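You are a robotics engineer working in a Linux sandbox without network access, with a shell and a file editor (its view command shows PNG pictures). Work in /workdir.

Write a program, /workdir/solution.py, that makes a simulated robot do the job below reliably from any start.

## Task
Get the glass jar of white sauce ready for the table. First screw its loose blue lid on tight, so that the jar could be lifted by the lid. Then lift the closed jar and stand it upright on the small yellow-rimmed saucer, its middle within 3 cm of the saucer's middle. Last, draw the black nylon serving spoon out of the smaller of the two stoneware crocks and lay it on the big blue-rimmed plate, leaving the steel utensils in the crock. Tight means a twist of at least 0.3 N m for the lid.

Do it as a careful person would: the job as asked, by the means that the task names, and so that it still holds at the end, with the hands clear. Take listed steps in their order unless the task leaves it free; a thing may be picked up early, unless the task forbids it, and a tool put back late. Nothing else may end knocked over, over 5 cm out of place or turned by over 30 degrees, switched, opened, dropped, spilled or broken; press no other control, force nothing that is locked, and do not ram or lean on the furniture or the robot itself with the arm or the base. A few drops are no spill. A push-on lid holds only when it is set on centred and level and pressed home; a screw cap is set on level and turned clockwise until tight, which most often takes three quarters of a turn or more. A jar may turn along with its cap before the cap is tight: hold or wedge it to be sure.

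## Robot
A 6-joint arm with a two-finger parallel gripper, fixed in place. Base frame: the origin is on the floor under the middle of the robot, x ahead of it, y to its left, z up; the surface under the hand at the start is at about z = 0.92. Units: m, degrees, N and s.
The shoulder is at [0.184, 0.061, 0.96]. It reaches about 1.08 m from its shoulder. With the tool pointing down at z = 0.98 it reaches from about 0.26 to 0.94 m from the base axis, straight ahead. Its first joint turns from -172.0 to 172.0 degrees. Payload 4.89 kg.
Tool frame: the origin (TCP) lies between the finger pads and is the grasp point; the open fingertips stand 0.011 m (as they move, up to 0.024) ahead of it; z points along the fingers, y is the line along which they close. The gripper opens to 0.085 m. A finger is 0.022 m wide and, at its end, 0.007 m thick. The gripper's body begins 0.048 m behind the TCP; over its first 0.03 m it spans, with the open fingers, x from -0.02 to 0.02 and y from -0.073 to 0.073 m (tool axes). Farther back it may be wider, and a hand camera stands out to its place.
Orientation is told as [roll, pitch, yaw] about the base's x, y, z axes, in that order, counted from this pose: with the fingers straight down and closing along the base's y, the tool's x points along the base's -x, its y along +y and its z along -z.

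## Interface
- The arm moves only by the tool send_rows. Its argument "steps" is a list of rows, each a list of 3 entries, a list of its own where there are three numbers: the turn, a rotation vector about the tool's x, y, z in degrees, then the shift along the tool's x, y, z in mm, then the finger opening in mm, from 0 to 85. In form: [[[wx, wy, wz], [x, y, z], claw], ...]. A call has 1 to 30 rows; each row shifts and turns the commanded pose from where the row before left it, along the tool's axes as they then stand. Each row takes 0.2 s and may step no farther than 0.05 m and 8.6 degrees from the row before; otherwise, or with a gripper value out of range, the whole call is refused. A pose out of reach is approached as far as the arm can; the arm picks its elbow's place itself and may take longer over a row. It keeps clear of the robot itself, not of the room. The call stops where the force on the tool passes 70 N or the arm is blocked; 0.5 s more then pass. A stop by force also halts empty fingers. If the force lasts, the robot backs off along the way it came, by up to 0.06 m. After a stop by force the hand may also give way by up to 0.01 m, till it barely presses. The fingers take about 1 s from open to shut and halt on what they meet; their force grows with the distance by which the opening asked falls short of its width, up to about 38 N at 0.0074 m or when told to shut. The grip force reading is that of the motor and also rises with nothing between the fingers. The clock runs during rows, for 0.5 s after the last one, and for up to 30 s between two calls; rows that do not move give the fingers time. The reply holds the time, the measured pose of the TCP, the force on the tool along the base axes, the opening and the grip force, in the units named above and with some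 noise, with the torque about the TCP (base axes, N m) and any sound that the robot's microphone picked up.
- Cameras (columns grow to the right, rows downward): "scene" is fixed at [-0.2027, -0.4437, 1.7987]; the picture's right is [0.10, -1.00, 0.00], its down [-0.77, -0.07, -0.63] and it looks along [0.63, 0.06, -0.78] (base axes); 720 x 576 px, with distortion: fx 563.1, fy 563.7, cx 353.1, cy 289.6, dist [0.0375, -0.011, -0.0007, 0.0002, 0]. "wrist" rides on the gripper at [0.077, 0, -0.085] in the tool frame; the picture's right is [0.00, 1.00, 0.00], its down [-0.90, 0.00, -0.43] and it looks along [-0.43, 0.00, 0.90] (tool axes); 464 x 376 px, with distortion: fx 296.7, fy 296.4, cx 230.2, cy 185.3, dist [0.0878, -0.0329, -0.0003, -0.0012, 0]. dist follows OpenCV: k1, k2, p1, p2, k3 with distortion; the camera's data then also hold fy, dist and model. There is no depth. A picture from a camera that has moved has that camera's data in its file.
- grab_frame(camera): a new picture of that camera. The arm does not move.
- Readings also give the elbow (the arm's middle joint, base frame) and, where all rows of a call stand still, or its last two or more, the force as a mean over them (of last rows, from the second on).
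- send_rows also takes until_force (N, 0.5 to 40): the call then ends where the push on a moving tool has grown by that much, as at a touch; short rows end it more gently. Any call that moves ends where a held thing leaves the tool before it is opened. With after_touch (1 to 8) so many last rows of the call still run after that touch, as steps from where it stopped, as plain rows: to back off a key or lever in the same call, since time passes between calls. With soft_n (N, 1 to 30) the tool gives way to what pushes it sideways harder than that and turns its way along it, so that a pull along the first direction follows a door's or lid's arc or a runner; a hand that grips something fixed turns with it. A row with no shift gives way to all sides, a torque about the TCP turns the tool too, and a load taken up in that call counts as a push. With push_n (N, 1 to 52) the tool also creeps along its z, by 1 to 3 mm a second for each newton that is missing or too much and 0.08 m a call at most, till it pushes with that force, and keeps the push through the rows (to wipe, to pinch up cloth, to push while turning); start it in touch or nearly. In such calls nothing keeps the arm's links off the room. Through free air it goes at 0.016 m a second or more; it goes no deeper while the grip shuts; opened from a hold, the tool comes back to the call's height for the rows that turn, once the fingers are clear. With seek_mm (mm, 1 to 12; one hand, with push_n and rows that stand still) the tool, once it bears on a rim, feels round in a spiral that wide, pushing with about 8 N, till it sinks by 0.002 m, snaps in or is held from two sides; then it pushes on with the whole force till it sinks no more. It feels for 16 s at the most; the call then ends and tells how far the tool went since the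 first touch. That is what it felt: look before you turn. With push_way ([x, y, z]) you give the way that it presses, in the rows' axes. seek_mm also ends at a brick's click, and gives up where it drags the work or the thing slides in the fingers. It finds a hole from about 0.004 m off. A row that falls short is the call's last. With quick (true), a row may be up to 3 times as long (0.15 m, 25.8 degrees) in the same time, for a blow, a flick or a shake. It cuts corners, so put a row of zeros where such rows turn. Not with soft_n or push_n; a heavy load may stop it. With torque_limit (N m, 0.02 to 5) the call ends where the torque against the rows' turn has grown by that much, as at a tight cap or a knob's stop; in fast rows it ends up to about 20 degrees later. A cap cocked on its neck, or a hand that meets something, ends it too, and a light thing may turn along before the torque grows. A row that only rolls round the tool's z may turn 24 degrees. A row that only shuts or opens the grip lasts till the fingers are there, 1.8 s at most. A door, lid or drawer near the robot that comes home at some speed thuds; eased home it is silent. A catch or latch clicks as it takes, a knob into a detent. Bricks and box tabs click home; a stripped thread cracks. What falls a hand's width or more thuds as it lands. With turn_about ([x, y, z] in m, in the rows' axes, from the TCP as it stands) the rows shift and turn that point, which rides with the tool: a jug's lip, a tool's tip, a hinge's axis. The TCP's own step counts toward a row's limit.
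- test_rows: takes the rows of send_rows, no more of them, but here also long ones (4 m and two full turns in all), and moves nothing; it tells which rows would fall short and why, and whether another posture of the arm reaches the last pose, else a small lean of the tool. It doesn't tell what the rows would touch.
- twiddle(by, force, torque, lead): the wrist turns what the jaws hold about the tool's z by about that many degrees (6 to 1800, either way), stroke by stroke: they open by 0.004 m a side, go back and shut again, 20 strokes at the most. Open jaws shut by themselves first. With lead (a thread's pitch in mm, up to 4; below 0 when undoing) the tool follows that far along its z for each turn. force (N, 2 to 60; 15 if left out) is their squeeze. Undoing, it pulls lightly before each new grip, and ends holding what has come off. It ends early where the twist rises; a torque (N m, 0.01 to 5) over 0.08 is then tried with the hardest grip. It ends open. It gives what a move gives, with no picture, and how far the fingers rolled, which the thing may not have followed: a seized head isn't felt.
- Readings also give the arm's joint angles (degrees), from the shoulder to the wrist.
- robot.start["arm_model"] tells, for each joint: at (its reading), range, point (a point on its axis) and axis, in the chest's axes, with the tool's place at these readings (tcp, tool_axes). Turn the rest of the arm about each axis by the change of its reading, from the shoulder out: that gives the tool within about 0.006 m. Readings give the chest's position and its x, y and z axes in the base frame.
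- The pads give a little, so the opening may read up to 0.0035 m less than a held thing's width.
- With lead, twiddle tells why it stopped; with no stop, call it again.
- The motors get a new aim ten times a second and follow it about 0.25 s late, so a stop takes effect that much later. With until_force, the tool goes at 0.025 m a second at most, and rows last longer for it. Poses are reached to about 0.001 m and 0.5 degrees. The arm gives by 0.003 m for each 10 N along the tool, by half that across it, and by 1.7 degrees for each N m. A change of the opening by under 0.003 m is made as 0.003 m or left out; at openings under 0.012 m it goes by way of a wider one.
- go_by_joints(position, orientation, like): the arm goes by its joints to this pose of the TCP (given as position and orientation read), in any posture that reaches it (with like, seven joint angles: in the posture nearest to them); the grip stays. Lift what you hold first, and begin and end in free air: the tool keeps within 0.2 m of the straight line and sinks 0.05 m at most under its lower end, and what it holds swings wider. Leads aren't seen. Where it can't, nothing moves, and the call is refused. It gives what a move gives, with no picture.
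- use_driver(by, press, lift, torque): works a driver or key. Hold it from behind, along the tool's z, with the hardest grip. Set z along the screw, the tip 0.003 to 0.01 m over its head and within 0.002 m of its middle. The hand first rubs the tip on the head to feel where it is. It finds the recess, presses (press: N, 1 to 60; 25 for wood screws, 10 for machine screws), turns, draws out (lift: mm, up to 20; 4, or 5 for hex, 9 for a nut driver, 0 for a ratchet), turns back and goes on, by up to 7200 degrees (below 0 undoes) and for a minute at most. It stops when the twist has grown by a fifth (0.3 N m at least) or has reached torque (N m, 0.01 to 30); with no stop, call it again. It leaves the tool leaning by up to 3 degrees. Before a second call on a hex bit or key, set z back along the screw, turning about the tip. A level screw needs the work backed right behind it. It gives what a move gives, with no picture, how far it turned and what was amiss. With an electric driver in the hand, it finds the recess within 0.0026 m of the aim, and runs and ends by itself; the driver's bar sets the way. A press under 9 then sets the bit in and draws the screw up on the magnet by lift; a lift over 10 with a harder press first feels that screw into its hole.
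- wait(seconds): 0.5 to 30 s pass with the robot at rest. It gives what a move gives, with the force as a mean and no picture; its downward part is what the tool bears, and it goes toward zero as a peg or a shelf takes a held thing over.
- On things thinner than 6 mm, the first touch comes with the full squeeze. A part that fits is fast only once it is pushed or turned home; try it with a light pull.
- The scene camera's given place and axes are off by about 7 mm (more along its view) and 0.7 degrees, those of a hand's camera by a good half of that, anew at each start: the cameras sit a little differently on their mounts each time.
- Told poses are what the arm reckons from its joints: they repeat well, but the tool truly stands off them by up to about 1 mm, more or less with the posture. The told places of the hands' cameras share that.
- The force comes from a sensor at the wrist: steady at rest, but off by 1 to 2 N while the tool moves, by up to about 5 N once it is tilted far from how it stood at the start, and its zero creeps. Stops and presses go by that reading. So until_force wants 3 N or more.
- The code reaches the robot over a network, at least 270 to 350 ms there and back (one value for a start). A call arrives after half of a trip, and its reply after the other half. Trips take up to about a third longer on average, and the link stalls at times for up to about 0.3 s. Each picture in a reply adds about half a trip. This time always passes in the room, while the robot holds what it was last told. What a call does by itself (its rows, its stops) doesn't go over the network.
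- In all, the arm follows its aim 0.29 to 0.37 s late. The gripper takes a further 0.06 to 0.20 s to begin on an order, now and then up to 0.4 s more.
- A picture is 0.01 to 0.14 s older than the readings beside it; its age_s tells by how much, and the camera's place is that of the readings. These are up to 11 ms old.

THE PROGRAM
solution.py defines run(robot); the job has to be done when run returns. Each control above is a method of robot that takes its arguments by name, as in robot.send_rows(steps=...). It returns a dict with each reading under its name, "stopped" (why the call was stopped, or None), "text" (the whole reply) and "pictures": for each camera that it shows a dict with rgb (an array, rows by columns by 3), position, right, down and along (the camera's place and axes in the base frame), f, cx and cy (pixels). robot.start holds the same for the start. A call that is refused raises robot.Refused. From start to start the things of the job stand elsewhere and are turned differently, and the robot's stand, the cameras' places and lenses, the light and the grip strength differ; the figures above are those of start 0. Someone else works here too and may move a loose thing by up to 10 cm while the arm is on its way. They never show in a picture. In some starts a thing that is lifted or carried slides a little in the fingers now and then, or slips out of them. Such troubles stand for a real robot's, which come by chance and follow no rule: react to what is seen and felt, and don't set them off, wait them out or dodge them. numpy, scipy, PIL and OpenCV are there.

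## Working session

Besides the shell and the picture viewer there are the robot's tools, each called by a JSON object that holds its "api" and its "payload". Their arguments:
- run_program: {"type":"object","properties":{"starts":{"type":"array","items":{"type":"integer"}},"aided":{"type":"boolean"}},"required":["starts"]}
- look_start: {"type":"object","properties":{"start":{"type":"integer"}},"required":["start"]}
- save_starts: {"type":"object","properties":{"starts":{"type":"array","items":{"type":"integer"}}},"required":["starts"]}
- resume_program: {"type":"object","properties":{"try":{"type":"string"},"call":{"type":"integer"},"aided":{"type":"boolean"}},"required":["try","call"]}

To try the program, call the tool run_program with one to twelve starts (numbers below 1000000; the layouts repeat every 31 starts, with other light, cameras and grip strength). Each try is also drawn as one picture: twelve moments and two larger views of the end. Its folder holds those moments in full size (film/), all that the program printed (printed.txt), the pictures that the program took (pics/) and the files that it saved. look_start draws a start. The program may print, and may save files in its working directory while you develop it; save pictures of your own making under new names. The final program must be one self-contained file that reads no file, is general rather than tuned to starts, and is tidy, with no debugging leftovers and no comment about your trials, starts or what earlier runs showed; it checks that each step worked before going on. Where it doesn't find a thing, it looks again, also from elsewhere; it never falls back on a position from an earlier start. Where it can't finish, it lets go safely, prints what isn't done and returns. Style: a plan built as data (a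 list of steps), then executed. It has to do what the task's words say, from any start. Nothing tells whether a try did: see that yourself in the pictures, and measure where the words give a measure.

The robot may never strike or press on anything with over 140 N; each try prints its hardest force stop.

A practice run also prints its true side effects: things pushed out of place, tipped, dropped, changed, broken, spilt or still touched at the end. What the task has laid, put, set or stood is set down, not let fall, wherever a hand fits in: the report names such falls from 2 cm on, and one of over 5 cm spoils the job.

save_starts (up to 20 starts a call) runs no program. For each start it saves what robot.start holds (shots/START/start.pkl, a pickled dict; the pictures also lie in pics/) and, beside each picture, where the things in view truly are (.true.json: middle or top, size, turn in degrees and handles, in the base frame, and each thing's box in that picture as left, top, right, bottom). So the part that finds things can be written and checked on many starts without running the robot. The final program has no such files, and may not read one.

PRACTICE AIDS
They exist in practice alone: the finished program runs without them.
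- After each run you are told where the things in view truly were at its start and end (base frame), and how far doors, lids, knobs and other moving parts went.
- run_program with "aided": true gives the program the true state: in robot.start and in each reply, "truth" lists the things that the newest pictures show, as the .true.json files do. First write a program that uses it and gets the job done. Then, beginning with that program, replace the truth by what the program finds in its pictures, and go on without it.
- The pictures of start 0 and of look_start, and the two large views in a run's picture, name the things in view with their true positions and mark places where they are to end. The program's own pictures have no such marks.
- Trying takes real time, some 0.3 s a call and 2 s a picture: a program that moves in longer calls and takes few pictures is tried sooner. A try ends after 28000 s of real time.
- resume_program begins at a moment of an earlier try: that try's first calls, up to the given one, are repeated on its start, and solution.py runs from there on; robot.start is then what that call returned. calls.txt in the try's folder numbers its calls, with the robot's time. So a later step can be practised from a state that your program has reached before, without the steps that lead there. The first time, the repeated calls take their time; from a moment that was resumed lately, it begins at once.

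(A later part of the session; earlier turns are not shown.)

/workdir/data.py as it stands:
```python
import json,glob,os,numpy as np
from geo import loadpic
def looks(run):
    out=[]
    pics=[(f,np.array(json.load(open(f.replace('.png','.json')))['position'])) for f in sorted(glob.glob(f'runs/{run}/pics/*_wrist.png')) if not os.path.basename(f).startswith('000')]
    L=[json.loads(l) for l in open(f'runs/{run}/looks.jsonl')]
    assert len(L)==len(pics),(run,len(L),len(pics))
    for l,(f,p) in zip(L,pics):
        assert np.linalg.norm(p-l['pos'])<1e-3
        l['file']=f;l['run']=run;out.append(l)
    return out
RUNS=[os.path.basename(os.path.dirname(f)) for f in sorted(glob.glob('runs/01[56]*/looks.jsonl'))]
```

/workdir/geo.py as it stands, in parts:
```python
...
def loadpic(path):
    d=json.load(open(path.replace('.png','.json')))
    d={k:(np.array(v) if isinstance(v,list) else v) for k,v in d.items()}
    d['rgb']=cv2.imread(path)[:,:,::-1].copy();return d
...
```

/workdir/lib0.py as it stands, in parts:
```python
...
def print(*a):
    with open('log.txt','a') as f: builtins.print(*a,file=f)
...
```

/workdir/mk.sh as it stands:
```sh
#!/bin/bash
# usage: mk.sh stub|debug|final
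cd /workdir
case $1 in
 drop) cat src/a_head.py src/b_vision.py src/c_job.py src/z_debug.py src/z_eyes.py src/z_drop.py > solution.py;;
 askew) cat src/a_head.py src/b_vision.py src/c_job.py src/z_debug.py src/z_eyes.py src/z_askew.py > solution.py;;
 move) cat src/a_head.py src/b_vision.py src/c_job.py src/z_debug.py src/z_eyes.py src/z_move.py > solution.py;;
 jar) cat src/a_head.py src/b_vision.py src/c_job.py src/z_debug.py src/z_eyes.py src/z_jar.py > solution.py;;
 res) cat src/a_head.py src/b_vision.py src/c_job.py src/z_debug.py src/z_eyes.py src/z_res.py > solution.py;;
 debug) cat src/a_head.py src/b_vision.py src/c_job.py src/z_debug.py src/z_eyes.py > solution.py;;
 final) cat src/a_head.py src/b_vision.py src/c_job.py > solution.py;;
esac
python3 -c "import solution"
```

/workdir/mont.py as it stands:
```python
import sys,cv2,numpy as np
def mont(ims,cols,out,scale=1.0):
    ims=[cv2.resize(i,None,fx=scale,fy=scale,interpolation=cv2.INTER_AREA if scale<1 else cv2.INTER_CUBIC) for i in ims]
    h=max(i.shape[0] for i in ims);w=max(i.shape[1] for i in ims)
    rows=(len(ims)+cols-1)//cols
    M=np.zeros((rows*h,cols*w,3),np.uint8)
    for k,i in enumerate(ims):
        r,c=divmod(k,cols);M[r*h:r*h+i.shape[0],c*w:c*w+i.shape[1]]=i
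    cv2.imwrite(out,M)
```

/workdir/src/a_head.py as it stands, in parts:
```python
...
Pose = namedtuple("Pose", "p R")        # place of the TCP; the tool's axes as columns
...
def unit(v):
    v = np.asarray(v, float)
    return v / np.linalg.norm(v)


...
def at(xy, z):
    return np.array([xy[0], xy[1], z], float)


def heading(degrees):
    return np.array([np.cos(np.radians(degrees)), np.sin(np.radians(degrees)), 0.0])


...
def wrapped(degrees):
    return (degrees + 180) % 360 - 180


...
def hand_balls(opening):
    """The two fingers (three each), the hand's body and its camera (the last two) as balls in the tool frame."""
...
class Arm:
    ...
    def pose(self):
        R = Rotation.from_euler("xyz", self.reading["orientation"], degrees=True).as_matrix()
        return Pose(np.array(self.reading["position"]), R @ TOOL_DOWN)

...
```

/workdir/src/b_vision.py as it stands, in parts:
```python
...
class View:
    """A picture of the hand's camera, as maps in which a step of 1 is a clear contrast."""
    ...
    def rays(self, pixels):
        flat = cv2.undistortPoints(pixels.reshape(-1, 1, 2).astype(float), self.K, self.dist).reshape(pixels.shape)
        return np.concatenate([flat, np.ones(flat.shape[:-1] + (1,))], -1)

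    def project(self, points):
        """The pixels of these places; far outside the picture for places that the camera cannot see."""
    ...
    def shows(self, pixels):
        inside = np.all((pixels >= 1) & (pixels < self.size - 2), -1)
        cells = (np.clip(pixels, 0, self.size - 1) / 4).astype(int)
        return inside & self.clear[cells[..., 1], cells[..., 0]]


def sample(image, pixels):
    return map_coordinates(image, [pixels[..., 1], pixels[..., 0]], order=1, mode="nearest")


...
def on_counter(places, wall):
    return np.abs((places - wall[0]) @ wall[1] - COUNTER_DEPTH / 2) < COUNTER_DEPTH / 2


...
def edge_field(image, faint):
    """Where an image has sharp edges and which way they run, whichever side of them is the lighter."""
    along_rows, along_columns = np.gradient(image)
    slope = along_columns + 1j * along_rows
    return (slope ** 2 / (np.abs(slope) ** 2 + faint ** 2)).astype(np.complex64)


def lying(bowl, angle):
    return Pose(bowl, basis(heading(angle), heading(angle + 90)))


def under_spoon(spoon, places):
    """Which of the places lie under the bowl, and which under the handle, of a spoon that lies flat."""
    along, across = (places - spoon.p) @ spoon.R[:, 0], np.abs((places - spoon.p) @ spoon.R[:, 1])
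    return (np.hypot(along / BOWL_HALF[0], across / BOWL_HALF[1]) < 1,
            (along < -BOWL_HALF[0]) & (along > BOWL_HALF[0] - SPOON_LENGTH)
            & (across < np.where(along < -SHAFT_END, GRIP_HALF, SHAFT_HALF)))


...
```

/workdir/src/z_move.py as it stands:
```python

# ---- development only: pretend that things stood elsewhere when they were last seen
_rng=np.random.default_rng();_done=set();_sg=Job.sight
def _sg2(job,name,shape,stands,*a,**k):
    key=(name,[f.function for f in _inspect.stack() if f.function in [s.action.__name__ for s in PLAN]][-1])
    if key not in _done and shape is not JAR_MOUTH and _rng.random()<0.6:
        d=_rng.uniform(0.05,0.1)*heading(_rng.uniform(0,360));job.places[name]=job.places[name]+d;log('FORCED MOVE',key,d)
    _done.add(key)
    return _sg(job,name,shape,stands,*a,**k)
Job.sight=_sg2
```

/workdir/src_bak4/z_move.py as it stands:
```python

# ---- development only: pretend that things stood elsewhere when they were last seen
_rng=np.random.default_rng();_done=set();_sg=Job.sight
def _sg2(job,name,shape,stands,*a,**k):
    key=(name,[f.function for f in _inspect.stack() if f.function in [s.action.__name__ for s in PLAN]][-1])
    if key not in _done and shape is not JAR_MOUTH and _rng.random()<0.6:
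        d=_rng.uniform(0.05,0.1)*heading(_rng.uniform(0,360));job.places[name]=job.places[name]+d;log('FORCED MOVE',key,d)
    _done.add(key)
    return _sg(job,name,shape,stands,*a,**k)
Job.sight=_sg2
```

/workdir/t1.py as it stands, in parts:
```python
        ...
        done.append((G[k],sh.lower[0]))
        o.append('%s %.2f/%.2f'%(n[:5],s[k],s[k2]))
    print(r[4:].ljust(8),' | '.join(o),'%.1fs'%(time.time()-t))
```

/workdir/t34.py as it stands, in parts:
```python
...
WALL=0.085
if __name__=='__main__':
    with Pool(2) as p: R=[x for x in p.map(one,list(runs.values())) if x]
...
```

```bash
cd /workdir && ls runs/041_start27/pics/*wrist.png | tr '\n' ' ' | sed 's#runs/041_start27/pics/##g'; cat mlook.py; python3 - <<'EOF'
from PIL import Image
import glob,numpy as np
ps=sorted(glob.glob('runs/041_start27/pics/*_wrist.png'))
print(len(ps))
ps=ps[-23:][:12]
W=Image.new('RGB',(464*4,376*3))
for k,p in enumerate(ps):
    a=np.asarray(Image.open(p).convert('RGB'))/255.
    W.paste(Image.fromarray((255*np.clip(a*2,0,1)**0.8).astype('uint8')),(464*(k%4),376*(k//4)))
W.save('/tmp/m.png')
EOF
```

```text
208_wrist.png 212_wrist.png 215_wrist.png 218_wrist.png 222_wrist.png 225_wrist.png 229_wrist.png 233_wrist.png 237_wrist.png 240_wrist.png 243_wrist.png 247_wrist.png 254_wrist.png 257_wrist.png 261_wrist.png 264_wrist.png 267_wrist.png 270_wrist.png 274_wrist.png 277_wrist.png 280_wrist.png 284_wrist.png 287_wrist.png 290_wrist.png import sys,cv2
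from data import looks
from mont import mont
run,key=sys.argv[1],sys.argv[2];a=int(sys.argv[3]) if len(sys.argv)>3 else 0;n=int(sys.argv[4]) if len(sys.argv)>4 else 6
L=[l for l in looks(run) if any(k in l['stack'] for k in key.split(','))][a:a+n];ims=[]
for l in L:
    im=cv2.imread(l['file']);cv2.putText(im,l['file'].split('/')[-1][:3]+' '+l['stack'][1],(5,20),0,0.6,(0,0,255),2);ims.append(im)
mont(ims,3,'/tmp/m.png')
24
```

View /tmp/m.png

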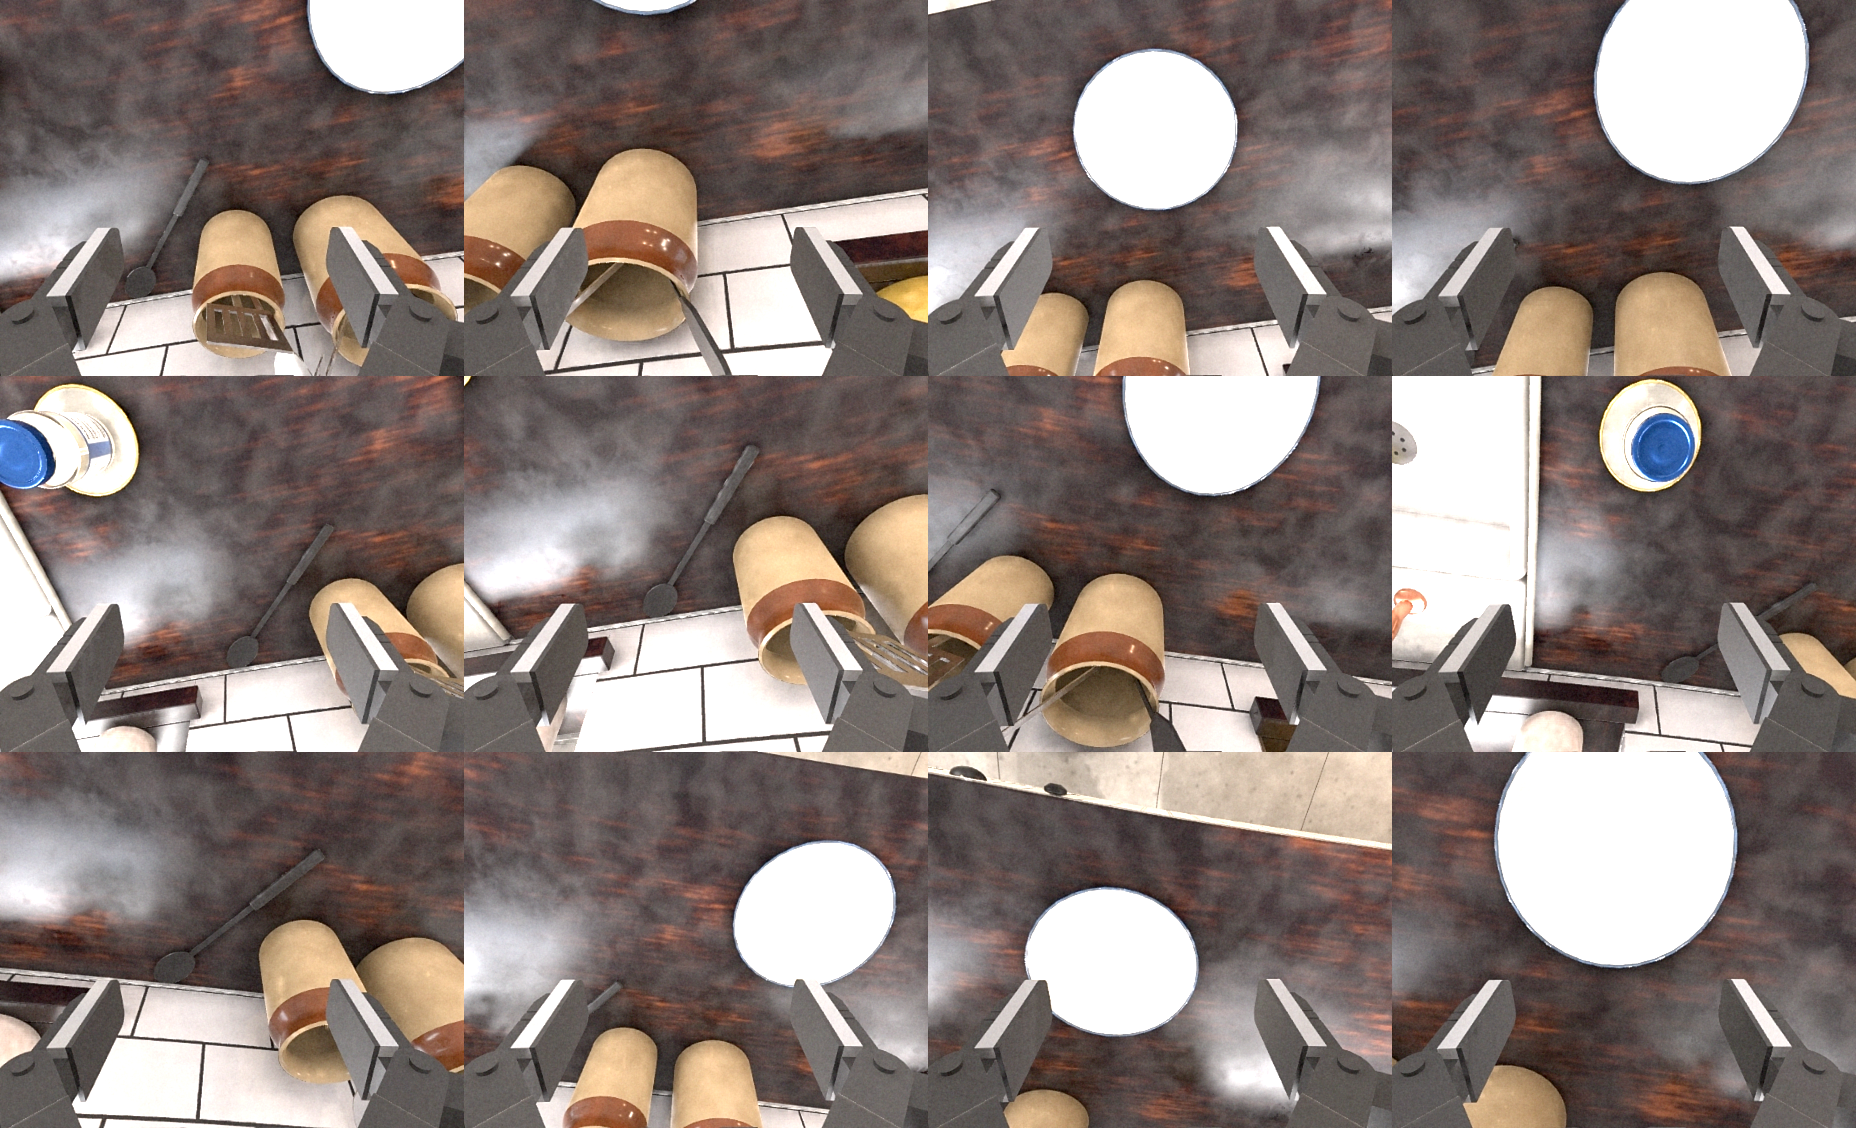

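```bash
cd /workdir && cat data.py; python3 - <<'EOF'
import glob,json,numpy as np
for d in sorted(glob.glob('runs/*/looks.jsonl')):
    L=[json.loads(l) for l in open(d)]
    n=[l for l in L if any(s in l['stack'] for s in ('look_for_lying_spoon','look_on_counter')) and 'check_spoon' not in l['stack']]
    if n:
        print(d.split('/')[1],len(n),sorted({(tuple(l['truth'].get('serving spoon',{}).get('centre',())),l['truth'].get('serving spoon',{}).get('yaw')) for l in n}))
EOF
```

```text
import json,glob,os,numpy as np
from geo import loadpic
def looks(run):
    out=[]
    pics=[(f,np.array(json.load(open(f.replace('.png','.json')))['position'])) for f in sorted(glob.glob(f'runs/{run}/pics/*_wrist.png')) if not os.path.basename(f).startswith('000')]
    L=[json.loads(l) for l in open(f'runs/{run}/looks.jsonl')]
    assert len(L)==len(pics),(run,len(L),len(pics))
    for l,(f,p) in zip(L,pics):
        assert np.linalg.norm(p-l['pos'])<1e-3
        l['file']=f;l['run']=run;out.append(l)
    return out
RUNS=[os.path.basename(os.path.dirname(f)) for f in sorted(glob.glob('runs/01[56]*/looks.jsonl'))]
025_start43 6 [((0.501, -0.687, 0.924), -44.0)]
025_start44 18 [((0.502, -0.626, 0.924), 150.0)]
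025_start46 2 [((0.549, -0.207, 0.948), -137.0)]
025_start47 2 [((0.556, -0.126, 0.944), -57.0)]
025_start48 2 [((0.567, -0.355, 0.924), -46.0)]
026_start43 8 [((0.5, -0.454, 0.924), -40.0), ((0.528, -0.419, 0.924), -35.0)]
026_start45 36 [((0.573, -0.668, 1.174), -160.0)]
026_start49 36 [((0.561, -0.691, 0.924), 2.0), ((0.564, -0.694, 0.924), 2.0)]
026_start63 2 [((0.768, -0.214, 0.945), 143.0)]
027_start68 35 [((0.508, -0.13, 0.947), -12.0)]
041_start27 22 [((0.579, -0.656, 0.924), -84.0)]
```

```bash
cd /workdir && ./mk.sh final && cp solution.py /tmp/sol_v1.py && cat > t40.py <<'EOF'
"""Build a data set of straightened pictures of the lying spoon."""
import sys,pickle,glob,json,re,types,numpy as np
sys.path.insert(0,'/tmp')
import sol_v1 as S
from data import looks
from geo import loadpic
out=[]
for d in sorted(glob.glob('runs/*/looks.jsonl')):
    run=d.split('/')[1]
    if run in('027_start68','026_start45','025_start46','025_start47'): continue
    if not any(s in open(d).read() for s in ('look_for_lying_spoon','look_on_counter')): continue
    log=open(f'runs/{run}/log.txt').read()
    m=re.findall(r"crocks \[.*?\] (\{'crock.*\})",log)
    cr=eval(m[-1]) if m else {'crock':[0.694,-0.592],'big crock':[0.839,-0.477]}
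    L=[l for l in looks(run) if any(s in l['stack'] for s in ('look_for_lying_spoon','look_on_counter')) and 'check_spoon' not in l['stack']]
    seen=[]
    for k,l in enumerate(L):
        key=(tuple(np.round(l['pos'],2)),tuple(l['truth']['serving spoon']['centre']))
        if key in seen: continue
        seen.append(key)
        t=l['truth']['serving spoon']
        if 'serving spoon' not in l['seen']:
            later=[x for x in L[k:] if 'serving spoon' in x['seen']] or [x for x in L[:k] if 'serving spoon' in x['seen']][::-1]
            if later: t=later[0]['truth']['serving spoon']
        out.append(dict(run=run,file=l['file'],p=l['p'],R=l['R'],width=l['width'],mount=l['mount'],crocks=cr,spoon=t,seen='serving spoon' in l['seen'],plate=l['truth'].get('dinner plate',{}).get('centre')))
pickle.dump(out,open('lying.pkl','wb'))
import collections;print(collections.Counter((o['run'],o['seen']) for o in out))
EOF
python3 t40.py; grep -n "def loadpic" -A14 geo.py
```

```text
Counter({('026_start49', True): 32, ('041_start27', True): 18, ('025_start44', True): 16, ('025_start43', True): 6, ('026_start43', True): 6, ('025_start48', True): 2, ('026_start63', True): 2})
3:def loadpic(path):
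4-    d=json.load(open(path.replace('.png','.json')))
5-    d={k:(np.array(v) if isinstance(v,list) else v) for k,v in d.items()}
6-    d['rgb']=cv2.imread(path)[:,:,::-1].copy();return d
7-def Kd(c): return np.array([[c['f'],0,c['cx']],[0,c['fy'],c['cy']],[0,0,1]]),np.array(c['dist'],float)
8-def CR(c): return np.column_stack([c['right'],c['down'],c['along']])
9-def proj(c,P):
10-    P=np.atleast_2d(P);K,D=Kd(c);X=(P-c['position'])@CR(c)
11-    return cv2.projectPoints(X.astype(float),np.zeros(3),np.zeros(3),K,D)[0][:,0]
12-def ray(c,px):
13-    K,D=Kd(c);q=cv2.undistortPoints(np.array(px,float).reshape(-1,1,2),K,D)[:,0]
14-    return np.column_stack([q,np.ones(len(q))])@CR(c).T
15-def tri(obs):
16-    A=np.zeros((3,3));b=np.zeros(3)
17-    for c,px in obs:
```

```bash
cd /workdir && cat > t41.py <<'EOF'
import sys,pickle,types,numpy as np,cv2
sys.path.insert(0,'/tmp')
import sol_v1 as S
from geo import loadpic
D=pickle.load(open('lying.pkl','rb'))
def view(o,S=S):
    cam=types.SimpleNamespace(mount=np.array(o['mount']))
    pic=loadpic(o['file'])
    v=S.View(pic,cam,S.Pose(np.array(o['p']),np.array(o['R'])),S.hand_balls(o['width'])[:-2]);v.pic=pic
    return v
def true(o):
    t=o['spoon'];return S.lying(S.at(t['centre'],0.926)+S.SPOON_MIDDLE*S.heading(t['yaw']),t['yaw'])
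if __name__=='__main__':
  tiles=[]
  for o in D:
    v=view(o);sp=true(o)
    rgb=cv2.GaussianBlur(np.float32(v.pic['rgb']),(0,0),0.8)
    lit=rgb[rgb.min(2)>=np.median(rgb.min(2))]+1
    w=rgb/np.median(lit/lit[:,1:2],0)
    a,b=np.meshgrid(np.arange(-0.33,0.08,0.002),np.arange(-0.05,0.05,0.002))
    P=sp.p+a[...,None]*sp.R[:,0]+b[...,None]*sp.R[:,1]
    px=v.project(P);ok=v.shows(px);bowl,h=S.under_spoon(sp,P)
    if ok[bowl|h].mean()<0.8: continue
    c=np.stack([S.sample(w[...,k],px) for k in range(3)],-1)
    red=(c[...,0]-c[...,2])/(c[...,0]+c[...,2]+20)
    ins=(cv2.erode(np.uint8(bowl|h),np.ones((3,3)))>0)&ok
    print(o['run'],o['file'][-13:-10],'in: val %.0f sd %.1f red %.3f sd %.3f'%(np.median(c[ins][:,1]),c[ins][:,1].std(),np.median(red[ins]),red[ins].std()),'| out val %.0f red %.3f sd %.3f'%(np.median(c[ok&~(bowl|h)][:,1]),np.median(red[ok&~(bowl|h)]),red[ok&~(bowl|h)].std()),'pic median %.0f'%np.median(rgb[...,1]))
    tiles.append(np.hstack([np.clip(c*2.5,0,255),np.repeat(np.clip(128+red*700,0,255)[...,None],3,2)]).astype('uint8')[...,::-1])
  tiles=tiles[:48]
  while len(tiles)%3: tiles.append(0*tiles[0])
  cv2.imwrite('/tmp/m.png',np.vstack([np.hstack(tiles[k:k+3]) for k in range(0,len(tiles),3)]))
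EOF
python3 t41.py
```

```text
025_start43 141 in: val 22 sd 11.1 red -0.005 sd 0.021 | out val 26 red 0.016 sd 0.040 pic median 27
025_start43 144 in: val 21 sd 5.5 red 0.007 sd 0.015 | out val 19 red 0.052 sd 0.035 pic median 26
025_start44 115 in: val 37 sd 20.9 red -0.024 sd 0.027 | out val 20 red 0.036 sd 0.058 pic median 35
025_start44 118 in: val 36 sd 13.5 red -0.027 sd 0.026 | out val 17 red 0.045 sd 0.086 pic median 32
025_start44 140 in: val 46 sd 47.6 red -0.025 sd 0.040 | out val 27 red 0.039 sd 0.055 pic median 33
025_start44 143 in: val 32 sd 14.7 red -0.029 sd 0.030 | out val 14 red 0.047 sd 0.090 pic median 35
025_start44 154 in: val 28 sd 14.5 red -0.023 sd 0.027 | out val 13 red 0.047 sd 0.084 pic median 34
025_start44 164 in: val 37 sd 17.4 red -0.031 sd 0.026 | out val 17 red 0.040 sd 0.076 pic median 40
025_start48 084 in: val 18 sd 6.6 red 0.060 sd 0.045 | out val 21 red 0.084 sd 0.073 pic median 33
025_start48 088 in: val 19 sd 6.0 red 0.049 sd 0.046 | out val 22 red 0.086 sd 0.072 pic median 36
026_start43 115 in: val 20 sd 5.8 red 0.028 sd 0.033 | out val 19 red 0.078 sd 0.064 pic median 29
026_start43 119 in: val 20 sd 5.8 red 0.035 sd 0.037 | out val 20 red 0.077 sd 0.064 pic median 30
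026_start43 136 in: val 20 sd 3.8 red 0.022 sd 0.035 | out val 18 red 0.075 sd 0.071 pic median 31
026_start43 140 in: val 21 sd 5.9 red 0.009 sd 0.041 | out val 18 red 0.063 sd 0.075 pic median 30
026_start43 143 in: val 26 sd 7.8 red 0.006 sd 0.047 | out val 25 red 0.047 sd 0.064 pic median 34
026_start43 150 in: val 17 sd 4.4 red 0.032 sd 0.047 | out val 14 red 0.095 sd 0.074 pic median 29
026_start49 123 in: val 35 sd 26.9 red -0.004 sd 0.128 | out val 32 red 0.016 sd 0.125 pic median 38
026_start49 191 in: val 19 sd 24.6 red -0.001 sd 0.047 | out val 35 red 0.006 sd 0.061 pic median 42
026_start49 194 in: val 19 sd 25.6 red -0.000 sd 0.045 | out val 40 red 0.015 sd 0.073 pic median 49
026_start49 211 in: val 18 sd 20.3 red -0.002 sd 0.023 | out val 23 red 0.008 sd 0.044 pic median 32
026_start49 214 in: val 28 sd 31.1 red -0.003 sd 0.077 | out val 29 red 0.018 sd 0.074 pic median 45
026_start49 218 in: val 19 sd 24.9 red 0.001 sd 0.050 | out val 40 red 0.011 sd 0.072 pic median 38
026_start49 252 in: val 16 sd 14.5 red -0.006 sd 0.019 | out val 23 red 0.021 sd 0.054 pic median 33
026_start49 299 in: val 61 sd 26.8 red -0.002 sd 0.100 | out val 39 red -0.000 sd 0.115 pic median 39
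026_start63 092 in: val 33 sd 21.9 red -0.049 sd 0.025 | out val 113 red 0.000 sd 0.035 pic median 29
041_start27 212 in: val 27 sd 9.3 red -0.006 sd 0.015 | out val 26 red 0.030 sd 0.046 pic median 35
041_start27 225 in: val 29 sd 3.8 red 0.002 sd 0.012 | out val 25 red 0.059 sd 0.044 pic median 39
041_start27 229 in: val 30 sd 5.9 red 0.002 sd 0.010 | out val 27 red 0.052 sd 0.043 pic median 43
041_start27 240 in: val 24 sd 3.2 red 0.007 sd 0.011 | out val 21 red 0.063 sd 0.044 pic median 35
041_start27 261 in: val 26 sd 3.5 red 0.005 sd 0.011 | out val 23 red 0.056 sd 0.044 pic median 37
041_start27 270 in: val 27 sd 3.4 red 0.003 sd 0.012 | out val 23 red 0.062 sd 0.044 pic median 37
041_start27 284 in: val 23 sd 2.8 red 0.006 sd 0.012 | out val 20 red 0.065 sd 0.044 pic median 34
```

View /tmp/m.png

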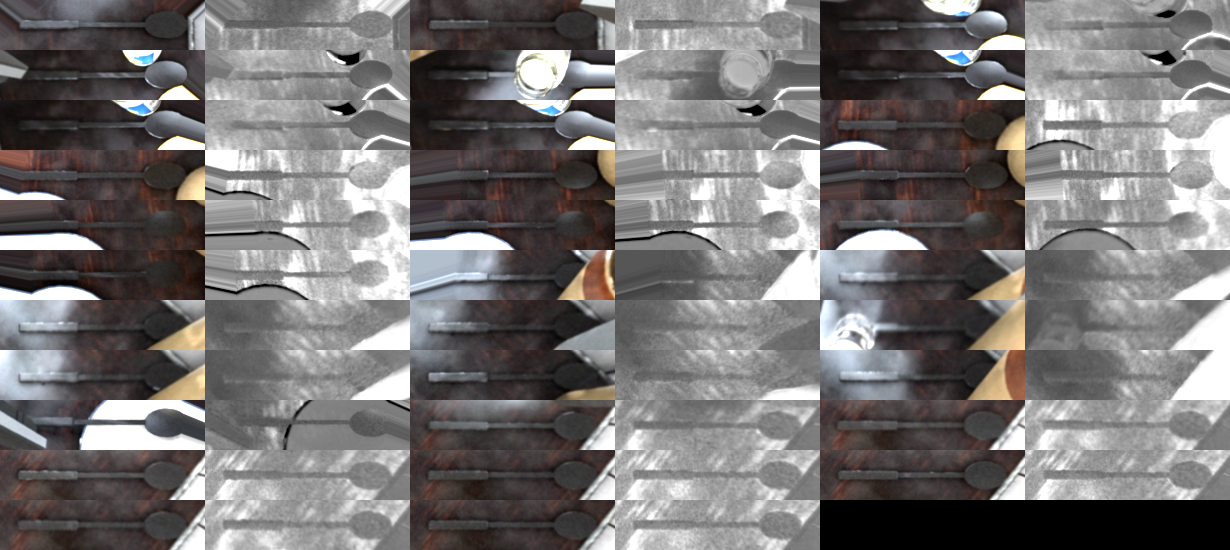

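```bash
cd /workdir && cat > t42.py <<'EOF'
import sys,pickle,numpy as np,cv2
from t41 import *
from scipy.fft import fft2,ifft2
from scipy.ndimage import gaussian_filter
from multiprocessing import Pool
cells=np.stack(np.meshgrid(*[0.002*np.arange(-192,192)]*2,[0.0]),-1)[:,:,0]
def sgn(image,faint):
    r,c=np.gradient(image);s=c+1j*r
    return (s/np.sqrt(np.abs(s)**2+faint**2)).astype(np.complex64)
ST={}
for a in range(0,360,2):
    sp=S.lying(S.SPOON_MIDDLE*S.heading(a),a);ST[a]=[]
    for part in S.under_spoon(sp,cells):
        m=cv2.GaussianBlur(np.float32(part),(0,0),0.6)
        e=S.edge_field(m,0.2);g=sgn(m,0.2)
        ST[a].append(((fft2(np.fft.ifftshift(e)).conj()/np.abs(e).sum()).astype(np.complex64),(fft2(np.fft.ifftshift(g)).conj()/np.abs(g).sum()).astype(np.complex64)))
def wall(o):
    c,b=S.at(o['crocks']['crock'],0),S.at(o['crocks']['big crock'],0)
    out=S.unit(np.cross(S.UP,b-c));out*=np.sign(out@(np.array([0.184,0.061,0])-c));return c-S.WALL_GAP*out,out
def maps(o):
    v=view(o)
    rgb=cv2.GaussianBlur(np.float32(v.pic['rgb']),(0,0),0.8)
    lit=rgb[rgb.min(2)>=np.median(rgb.min(2))]+1
    r,g,b=np.moveaxis(rgb/np.median(lit/lit[:,1:2],0),2,0)
    v.maps['red']=(r-b)/(r+b+20)
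    ray=v.rays(np.array([[230.,120.]]))[0]@v.pose().R.T;near=v.pose().p+ray*(0.92-v.pose().p[2])/ray[2]
    P=S.at(near,0.926)+cells;px=v.project(P)
    return v,P,px,S.on_counter(P,wall(o))*v.shows(px)
def hp(f): return fft2(f-gaussian_filter(f,5))
def one(o):
    v,P,px,ok=maps(o);sp=true(o)
    B,Rd=S.sample(v.maps['bright'],px),S.sample(v.maps['red'],px)
    b_,h_=S.under_spoon(sp,P);vis=min(ok[b_].sum()*4e-6/(np.pi*.044*.0265),ok[h_].sum()*4e-6/0.0032)
    eb=hp(ok*S.edge_field(B,0.08));Z=0*eb
    dark=gaussian_filter(np.float32(B<np.median(B[ok])+1.5),1.5)
    V={'v0':(eb,Z),
       'uns':(eb+hp(ok*S.edge_field(Rd,0.015)),Z),
       'sg.015':(eb,hp(ok*sgn(-Rd,0.015))),
       'sg.03':(eb,hp(ok*sgn(-Rd,0.03))),
       'sg.015h':(eb,0.5*hp(ok*sgn(-Rd,0.015))),
       'sgonly':(Z,hp(ok*sgn(-Rd,0.015))),
       'sgdark':(hp(ok*dark*S.edge_field(B,0.08)),hp(ok*dark*sgn(-Rd,0.015)))}
    mid=S.at(o['spoon']['centre'],0);d=np.hypot(*np.moveaxis((P-mid)[...,:2],-1,0));res={}
    for k,(f1,f2) in V.items():
        t=f=0
        for a in range(0,360,2):
            s=np.minimum(*[ifft2(f1*e+f2*g).real for e,g in ST[a]])
            da=abs(S.wrapped(a-o['spoon']['yaw']))
            if da<=4: t=max(t,s[d<0.012].max(initial=0))
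            f=max(f,s[d>0.035].max() if da<=10 else s.max())
        res[k]=(t,f)
    return o['run'],o['file'][-13:-10],vis,res
if __name__=='__main__':
    with Pool(2) as p: R=p.map(one,D)
    pickle.dump(R,open('/tmp/R.pkl','wb'))
    for run,f,vis,res in R:
        if vis>0.6: print(run,f,'%.1f'%vis,' '.join('%s %.2f/%.2f'%(k,*x) for k,x in res.items()))
    for k in R[0][3]:
        fs=np.array([r[3][k][1] for r in R]);ts=np.array([r[3][k][0] for r in R if r[2]>0.6])
        print(k,'false 50/90/max',np.percentile(fs,[50,90,100]).round(2),'true 10/25/50',np.percentile(ts,[10,25,50]).round(2),'above false max %.2f'%(ts>fs.max()).mean())
EOF
OMP_NUM_THREADS=1 timeout 560 python3 t42.py
```

```text
025_start43 141 0.7 v0 0.22/0.12 uns 0.43/0.24 sg.015 0.50/0.29 sg.03 0.43/0.25 sg.015h 0.35/0.20 sgonly 0.29/0.21 sgdark 0.50/0.24
025_start43 144 0.7 v0 0.25/0.11 uns 0.47/0.20 sg.015 0.53/0.29 sg.03 0.46/0.24 sg.015h 0.39/0.18 sgonly 0.29/0.22 sgdark 0.53/0.26
025_start44 115 1.0 v0 0.34/0.13 uns 0.57/0.23 sg.015 0.69/0.29 sg.03 0.61/0.24 sg.015h 0.52/0.19 sgonly 0.37/0.26 sgdark 0.61/0.28
025_start44 118 1.0 v0 0.32/0.12 uns 0.58/0.21 sg.015 0.73/0.27 sg.03 0.65/0.22 sg.015h 0.54/0.19 sgonly 0.37/0.20 sgdark 0.68/0.27
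025_start44 140 0.8 v0 0.14/0.17 uns 0.26/0.22 sg.015 0.33/0.29 sg.03 0.27/0.25 sg.015h 0.22/0.21 sgonly 0.21/0.19 sgdark 0.29/0.22
025_start44 143 1.0 v0 0.31/0.13 uns 0.57/0.20 sg.015 0.67/0.23 sg.03 0.57/0.20 sg.015h 0.48/0.16 sgonly 0.38/0.20 sgdark 0.61/0.22
025_start44 154 0.9 v0 0.27/0.12 uns 0.53/0.19 sg.015 0.58/0.27 sg.03 0.53/0.21 sg.015h 0.42/0.17 sgonly 0.31/0.21 sgdark 0.48/0.23
025_start44 164 0.9 v0 0.29/0.13 uns 0.53/0.19 sg.015 0.64/0.26 sg.03 0.59/0.21 sg.015h 0.49/0.18 sgonly 0.33/0.20 sgdark 0.53/0.22
025_start48 084 1.0 v0 0.22/0.13 uns 0.52/0.24 sg.015 0.61/0.33 sg.03 0.53/0.29 sg.015h 0.41/0.24 sgonly 0.40/0.21 sgdark 0.61/0.27
025_start48 088 1.0 v0 0.26/0.14 uns 0.58/0.22 sg.015 0.68/0.28 sg.03 0.60/0.24 sg.015h 0.47/0.19 sgonly 0.42/0.19 sgdark 0.68/0.22
026_start43 115 0.7 v0 0.28/0.15 uns 0.60/0.24 sg.015 0.75/0.29 sg.03 0.65/0.24 sg.015h 0.52/0.19 sgonly 0.47/0.24 sgdark 0.75/0.26
026_start43 119 0.8 v0 0.30/0.14 uns 0.65/0.23 sg.015 0.77/0.27 sg.03 0.69/0.25 sg.015h 0.54/0.19 sgonly 0.47/0.21 sgdark 0.77/0.25
026_start43 136 0.7 v0 0.16/0.12 uns 0.42/0.23 sg.015 0.55/0.29 sg.03 0.46/0.24 sg.015h 0.35/0.18 sgonly 0.39/0.23 sgdark 0.55/0.29
026_start43 140 0.8 v0 0.13/0.12 uns 0.44/0.24 sg.015 0.59/0.29 sg.03 0.49/0.25 sg.015h 0.35/0.19 sgonly 0.42/0.22 sgdark 0.59/0.24
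026_start43 143 1.0 v0 0.22/0.14 uns 0.50/0.26 sg.015 0.64/0.31 sg.03 0.54/0.25 sg.015h 0.44/0.20 sgonly 0.40/0.22 sgdark 0.67/0.26
026_start43 150 0.9 v0 0.24/0.11 uns 0.49/0.20 sg.015 0.70/0.28 sg.03 0.61/0.22 sg.015h 0.47/0.17 sgonly 0.47/0.24 sgdark 0.71/0.28
026_start49 123 0.7 v0 0.11/0.15 uns 0.14/0.25 sg.015 0.19/0.31 sg.03 0.16/0.26 sg.015h 0.15/0.20 sgonly 0.08/0.25 sgdark 0.18/0.31
026_start49 191 0.7 v0 0.13/0.12 uns 0.17/0.18 sg.015 0.23/0.31 sg.03 0.19/0.24 sg.015h 0.18/0.21 sgonly 0.13/0.22 sgdark 0.23/0.26
026_start49 194 0.7 v0 0.13/0.11 uns 0.18/0.19 sg.015 0.24/0.24 sg.03 0.21/0.20 sg.015h 0.19/0.16 sgonly 0.11/0.19 sgdark 0.24/0.22
026_start49 218 0.7 v0 0.12/0.11 uns 0.18/0.18 sg.015 0.23/0.29 sg.03 0.20/0.26 sg.015h 0.18/0.21 sgonly 0.11/0.22 sgdark 0.23/0.26
026_start49 252 0.7 v0 0.22/0.12 uns 0.30/0.18 sg.015 0.33/0.25 sg.03 0.32/0.22 sg.015h 0.28/0.17 sgonly 0.12/0.20 sgdark 0.33/0.25
026_start49 299 0.8 v0 0.09/0.14 uns 0.12/0.24 sg.015 0.16/0.25 sg.03 0.13/0.21 sg.015h 0.12/0.17 sgonly 0.08/0.18 sgdark 0.16/0.25
026_start63 092 0.8 v0 0.31/0.12 uns 0.51/0.21 sg.015 0.52/0.25 sg.03 0.46/0.22 sg.015h 0.41/0.18 sgonly 0.22/0.20 sgdark 0.43/0.24
v0 false 50/90/max [0.12 0.15 0.19] true 10/25/50 [0.12 0.14 0.22] above false max 0.65
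uns false 50/90/max [0.21 0.24 0.31] true 10/25/50 [0.17 0.28 0.49] above false max 0.70
sg.015 false 50/90/max [0.28 0.31 0.35] true 10/25/50 [0.23 0.33 0.58] above false max 0.70
sg.03 false 50/90/max [0.24 0.26 0.3 ] true 10/25/50 [0.19 0.29 0.49] above false max 0.74
sg.015h false 50/90/max [0.19 0.21 0.24] true 10/25/50 [0.18 0.25 0.41] above false max 0.74
sgonly false 50/90/max [0.22 0.25 0.27] true 10/25/50 [0.11 0.17 0.33] above false max 0.65
sgdark false 50/90/max [0.26 0.29 0.32] true 10/25/50 [0.23 0.31 0.53] above false max 0.74
```

```bash
cd /workdir && python3 - <<'EOF'
s=open('t42.py').read()
s=s.replace("return v,P,px,S.on_counter(P,wall(o))*v.shows(px)","return v,P,px,(np.abs((P-wall(o)[0])@wall(o)[1]-0.26)<0.34)*v.shows(px)")
a=s.index("    V={'v0'");b=s.index("    mid=")
s=s[:a]+'''    from scipy.ndimage import minimum_filter
    def D_(lim): return gaussian_filter(np.float32(B<np.median(B[ok])+lim),1.5)
    def M_(lim): return gaussian_filter(np.float32(minimum_filter(B,5)<np.median(B[ok])+lim),1.5)
    E,G=S.edge_field(B,0.08),sgn(-Rd,0.025)
    V={'v0':(eb,Z),'sg':(eb,hp(ok*G)),
       'd1.5':(hp(ok*D_(1.5)*E),hp(ok*D_(1.5)*G)),
       'd2.5':(hp(ok*D_(2.5)*E),hp(ok*D_(2.5)*G)),
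       'm1.5':(hp(ok*M_(1.5)*E),hp(ok*M_(1.5)*G)),
       'm1.5h':(hp(ok*M_(1.5)*E),0.6*hp(ok*M_(1.5)*G)),
       'mG':(eb,hp(ok*D_(1.0)*G))}
'''+s[b:]
open('t43.py','w').write(s)
EOF
OMP_NUM_THREADS=1 timeout 560 python3 t43.py
```

```text
025_start43 141 1.0 v0 0.32/0.12 sg 0.68/0.27 d1.5 0.68/0.20 d2.5 0.68/0.22 m1.5 0.68/0.26 m1.5h 0.54/0.19 mG 0.68/0.24
025_start43 144 0.9 v0 0.29/0.11 sg 0.59/0.25 d1.5 0.59/0.22 d2.5 0.59/0.22 m1.5 0.59/0.25 m1.5h 0.47/0.17 mG 0.59/0.22
025_start44 115 1.0 v0 0.34/0.13 sg 0.63/0.25 d1.5 0.53/0.22 d2.5 0.60/0.22 m1.5 0.62/0.23 m1.5h 0.52/0.18 mG 0.56/0.22
025_start44 118 1.0 v0 0.32/0.13 sg 0.68/0.23 d1.5 0.63/0.24 d2.5 0.65/0.23 m1.5 0.67/0.24 m1.5h 0.54/0.18 mG 0.61/0.22
025_start44 140 0.8 v0 0.14/0.16 sg 0.29/0.26 d1.5 0.26/0.25 d2.5 0.29/0.26 m1.5 0.28/0.25 m1.5h 0.23/0.21 mG 0.24/0.23
025_start44 143 1.0 v0 0.31/0.13 sg 0.59/0.28 d1.5 0.58/0.23 d2.5 0.59/0.28 m1.5 0.59/0.27 m1.5h 0.47/0.19 mG 0.57/0.21
025_start44 154 0.9 v0 0.27/0.14 sg 0.54/0.26 d1.5 0.46/0.23 d2.5 0.52/0.26 m1.5 0.53/0.26 m1.5h 0.43/0.19 mG 0.46/0.22
025_start44 164 0.9 v0 0.29/0.15 sg 0.60/0.21 d1.5 0.52/0.19 d2.5 0.58/0.21 m1.5 0.60/0.20 m1.5h 0.49/0.16 mG 0.53/0.19
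025_start48 084 1.0 v0 0.22/0.16 sg 0.56/0.31 d1.5 0.56/0.24 d2.5 0.56/0.27 m1.5 0.56/0.31 m1.5h 0.42/0.23 mG 0.56/0.27
025_start48 088 1.0 v0 0.26/0.16 sg 0.63/0.25 d1.5 0.63/0.20 d2.5 0.63/0.21 m1.5 0.63/0.22 m1.5h 0.48/0.19 mG 0.63/0.20
026_start43 115 0.7 v0 0.28/0.15 sg 0.68/0.26 d1.5 0.68/0.23 d2.5 0.68/0.24 m1.5 0.68/0.24 m1.5h 0.52/0.18 mG 0.68/0.23
026_start43 119 0.8 v0 0.30/0.14 sg 0.72/0.26 d1.5 0.72/0.22 d2.5 0.72/0.23 m1.5 0.72/0.24 m1.5h 0.55/0.18 mG 0.72/0.23
026_start43 136 0.7 v0 0.16/0.17 sg 0.48/0.25 d1.5 0.49/0.23 d2.5 0.48/0.24 m1.5 0.48/0.24 m1.5h 0.35/0.18 mG 0.48/0.23
026_start43 140 0.8 v0 0.13/0.12 sg 0.52/0.26 d1.5 0.52/0.21 d2.5 0.52/0.21 m1.5 0.52/0.24 m1.5h 0.36/0.18 mG 0.52/0.21
026_start43 143 1.0 v0 0.22/0.14 sg 0.57/0.25 d1.5 0.60/0.24 d2.5 0.59/0.24 m1.5 0.57/0.24 m1.5h 0.44/0.19 mG 0.59/0.22
026_start43 150 0.9 v0 0.24/0.14 sg 0.64/0.23 d1.5 0.65/0.23 d2.5 0.64/0.23 m1.5 0.64/0.23 m1.5h 0.48/0.17 mG 0.64/0.23
026_start49 123 0.7 v0 0.13/0.15 sg 0.21/0.28 d1.5 0.21/0.27 d2.5 0.21/0.26 m1.5 0.21/0.26 m1.5h 0.18/0.19 mG 0.21/0.24
026_start49 191 1.0 v0 0.17/0.12 sg 0.26/0.26 d1.5 0.26/0.22 d2.5 0.26/0.22 m1.5 0.26/0.24 m1.5h 0.22/0.19 mG 0.25/0.23
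026_start49 194 1.0 v0 0.19/0.14 sg 0.27/0.21 d1.5 0.27/0.20 d2.5 0.27/0.20 m1.5 0.27/0.21 m1.5h 0.23/0.15 mG 0.27/0.20
026_start49 211 0.7 v0 0.10/0.14 sg 0.12/0.23 d1.5 0.12/0.21 d2.5 0.12/0.23 m1.5 0.12/0.24 m1.5h 0.11/0.17 mG 0.12/0.21
026_start49 218 1.0 v0 0.15/0.12 sg 0.24/0.27 d1.5 0.23/0.24 d2.5 0.24/0.25 m1.5 0.24/0.24 m1.5h 0.20/0.20 mG 0.24/0.24
026_start49 252 1.0 v0 0.32/0.12 sg 0.41/0.23 d1.5 0.41/0.23 d2.5 0.41/0.23 m1.5 0.41/0.23 m1.5h 0.38/0.18 mG 0.42/0.23
026_start49 299 1.0 v0 0.14/0.14 sg 0.24/0.23 d1.5 0.24/0.23 d2.5 0.24/0.23 m1.5 0.24/0.23 m1.5h 0.21/0.18 mG 0.24/0.23
026_start63 092 0.8 v0 0.31/0.12 sg 0.48/0.23 d1.5 0.40/0.21 d2.5 0.50/0.21 m1.5 0.52/0.22 m1.5h 0.45/0.17 mG 0.41/0.22
041_start27 225 1.0 v0 0.31/0.12 sg 0.57/0.23 d1.5 0.58/0.23 d2.5 0.57/0.23 m1.5 0.58/0.23 m1.5h 0.47/0.17 mG 0.58/0.23
041_start27 229 1.0 v0 0.23/0.14 sg 0.53/0.23 d1.5 0.53/0.23 d2.5 0.53/0.23 m1.5 0.53/0.23 m1.5h 0.40/0.18 mG 0.53/0.23
041_start27 240 1.0 v0 0.24/0.11 sg 0.55/0.21 d1.5 0.56/0.21 d2.5 0.55/0.21 m1.5 0.55/0.21 m1.5h 0.42/0.16 mG 0.55/0.21
041_start27 261 1.0 v0 0.28/0.13 sg 0.59/0.24 d1.5 0.59/0.24 d2.5 0.59/0.24 m1.5 0.59/0.24 m1.5h 0.46/0.19 mG 0.59/0.24
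041_start27 270 1.0 v0 0.27/0.12 sg 0.53/0.24 d1.5 0.54/0.24 d2.5 0.53/0.24 m1.5 0.53/0.24 m1.5h 0.43/0.17 mG 0.54/0.23
041_start27 284 1.0 v0 0.25/0.12 sg 0.54/0.21 d1.5 0.54/0.21 d2.5 0.54/0.21 m1.5 0.54/0.21 m1.5h 0.42/0.15 mG 0.54/0.21
v0 false 50/90/max [0.13 0.16 0.19] true 10/25/50 [0.14 0.18 0.25] above false max 0.70
sg false 50/90/max [0.25 0.28 0.32] true 10/25/50 [0.24 0.43 0.55] above false max 0.77
d1.5 false 50/90/max [0.23 0.26 0.3 ] true 10/25/50 [0.24 0.41 0.53] above false max 0.77
d2.5 false 50/90/max [0.23 0.27 0.32] true 10/25/50 [0.24 0.43 0.55] above false max 0.77
m1.5 false 50/90/max [0.24 0.27 0.32] true 10/25/50 [0.24 0.43 0.55] above false max 0.77
m1.5h false 50/90/max [0.18 0.21 0.23] true 10/25/50 [0.21 0.35 0.43] above false max 0.77
mG false 50/90/max [0.23 0.25 0.28] true 10/25/50 [0.24 0.41 0.54] above false max 0.77
```

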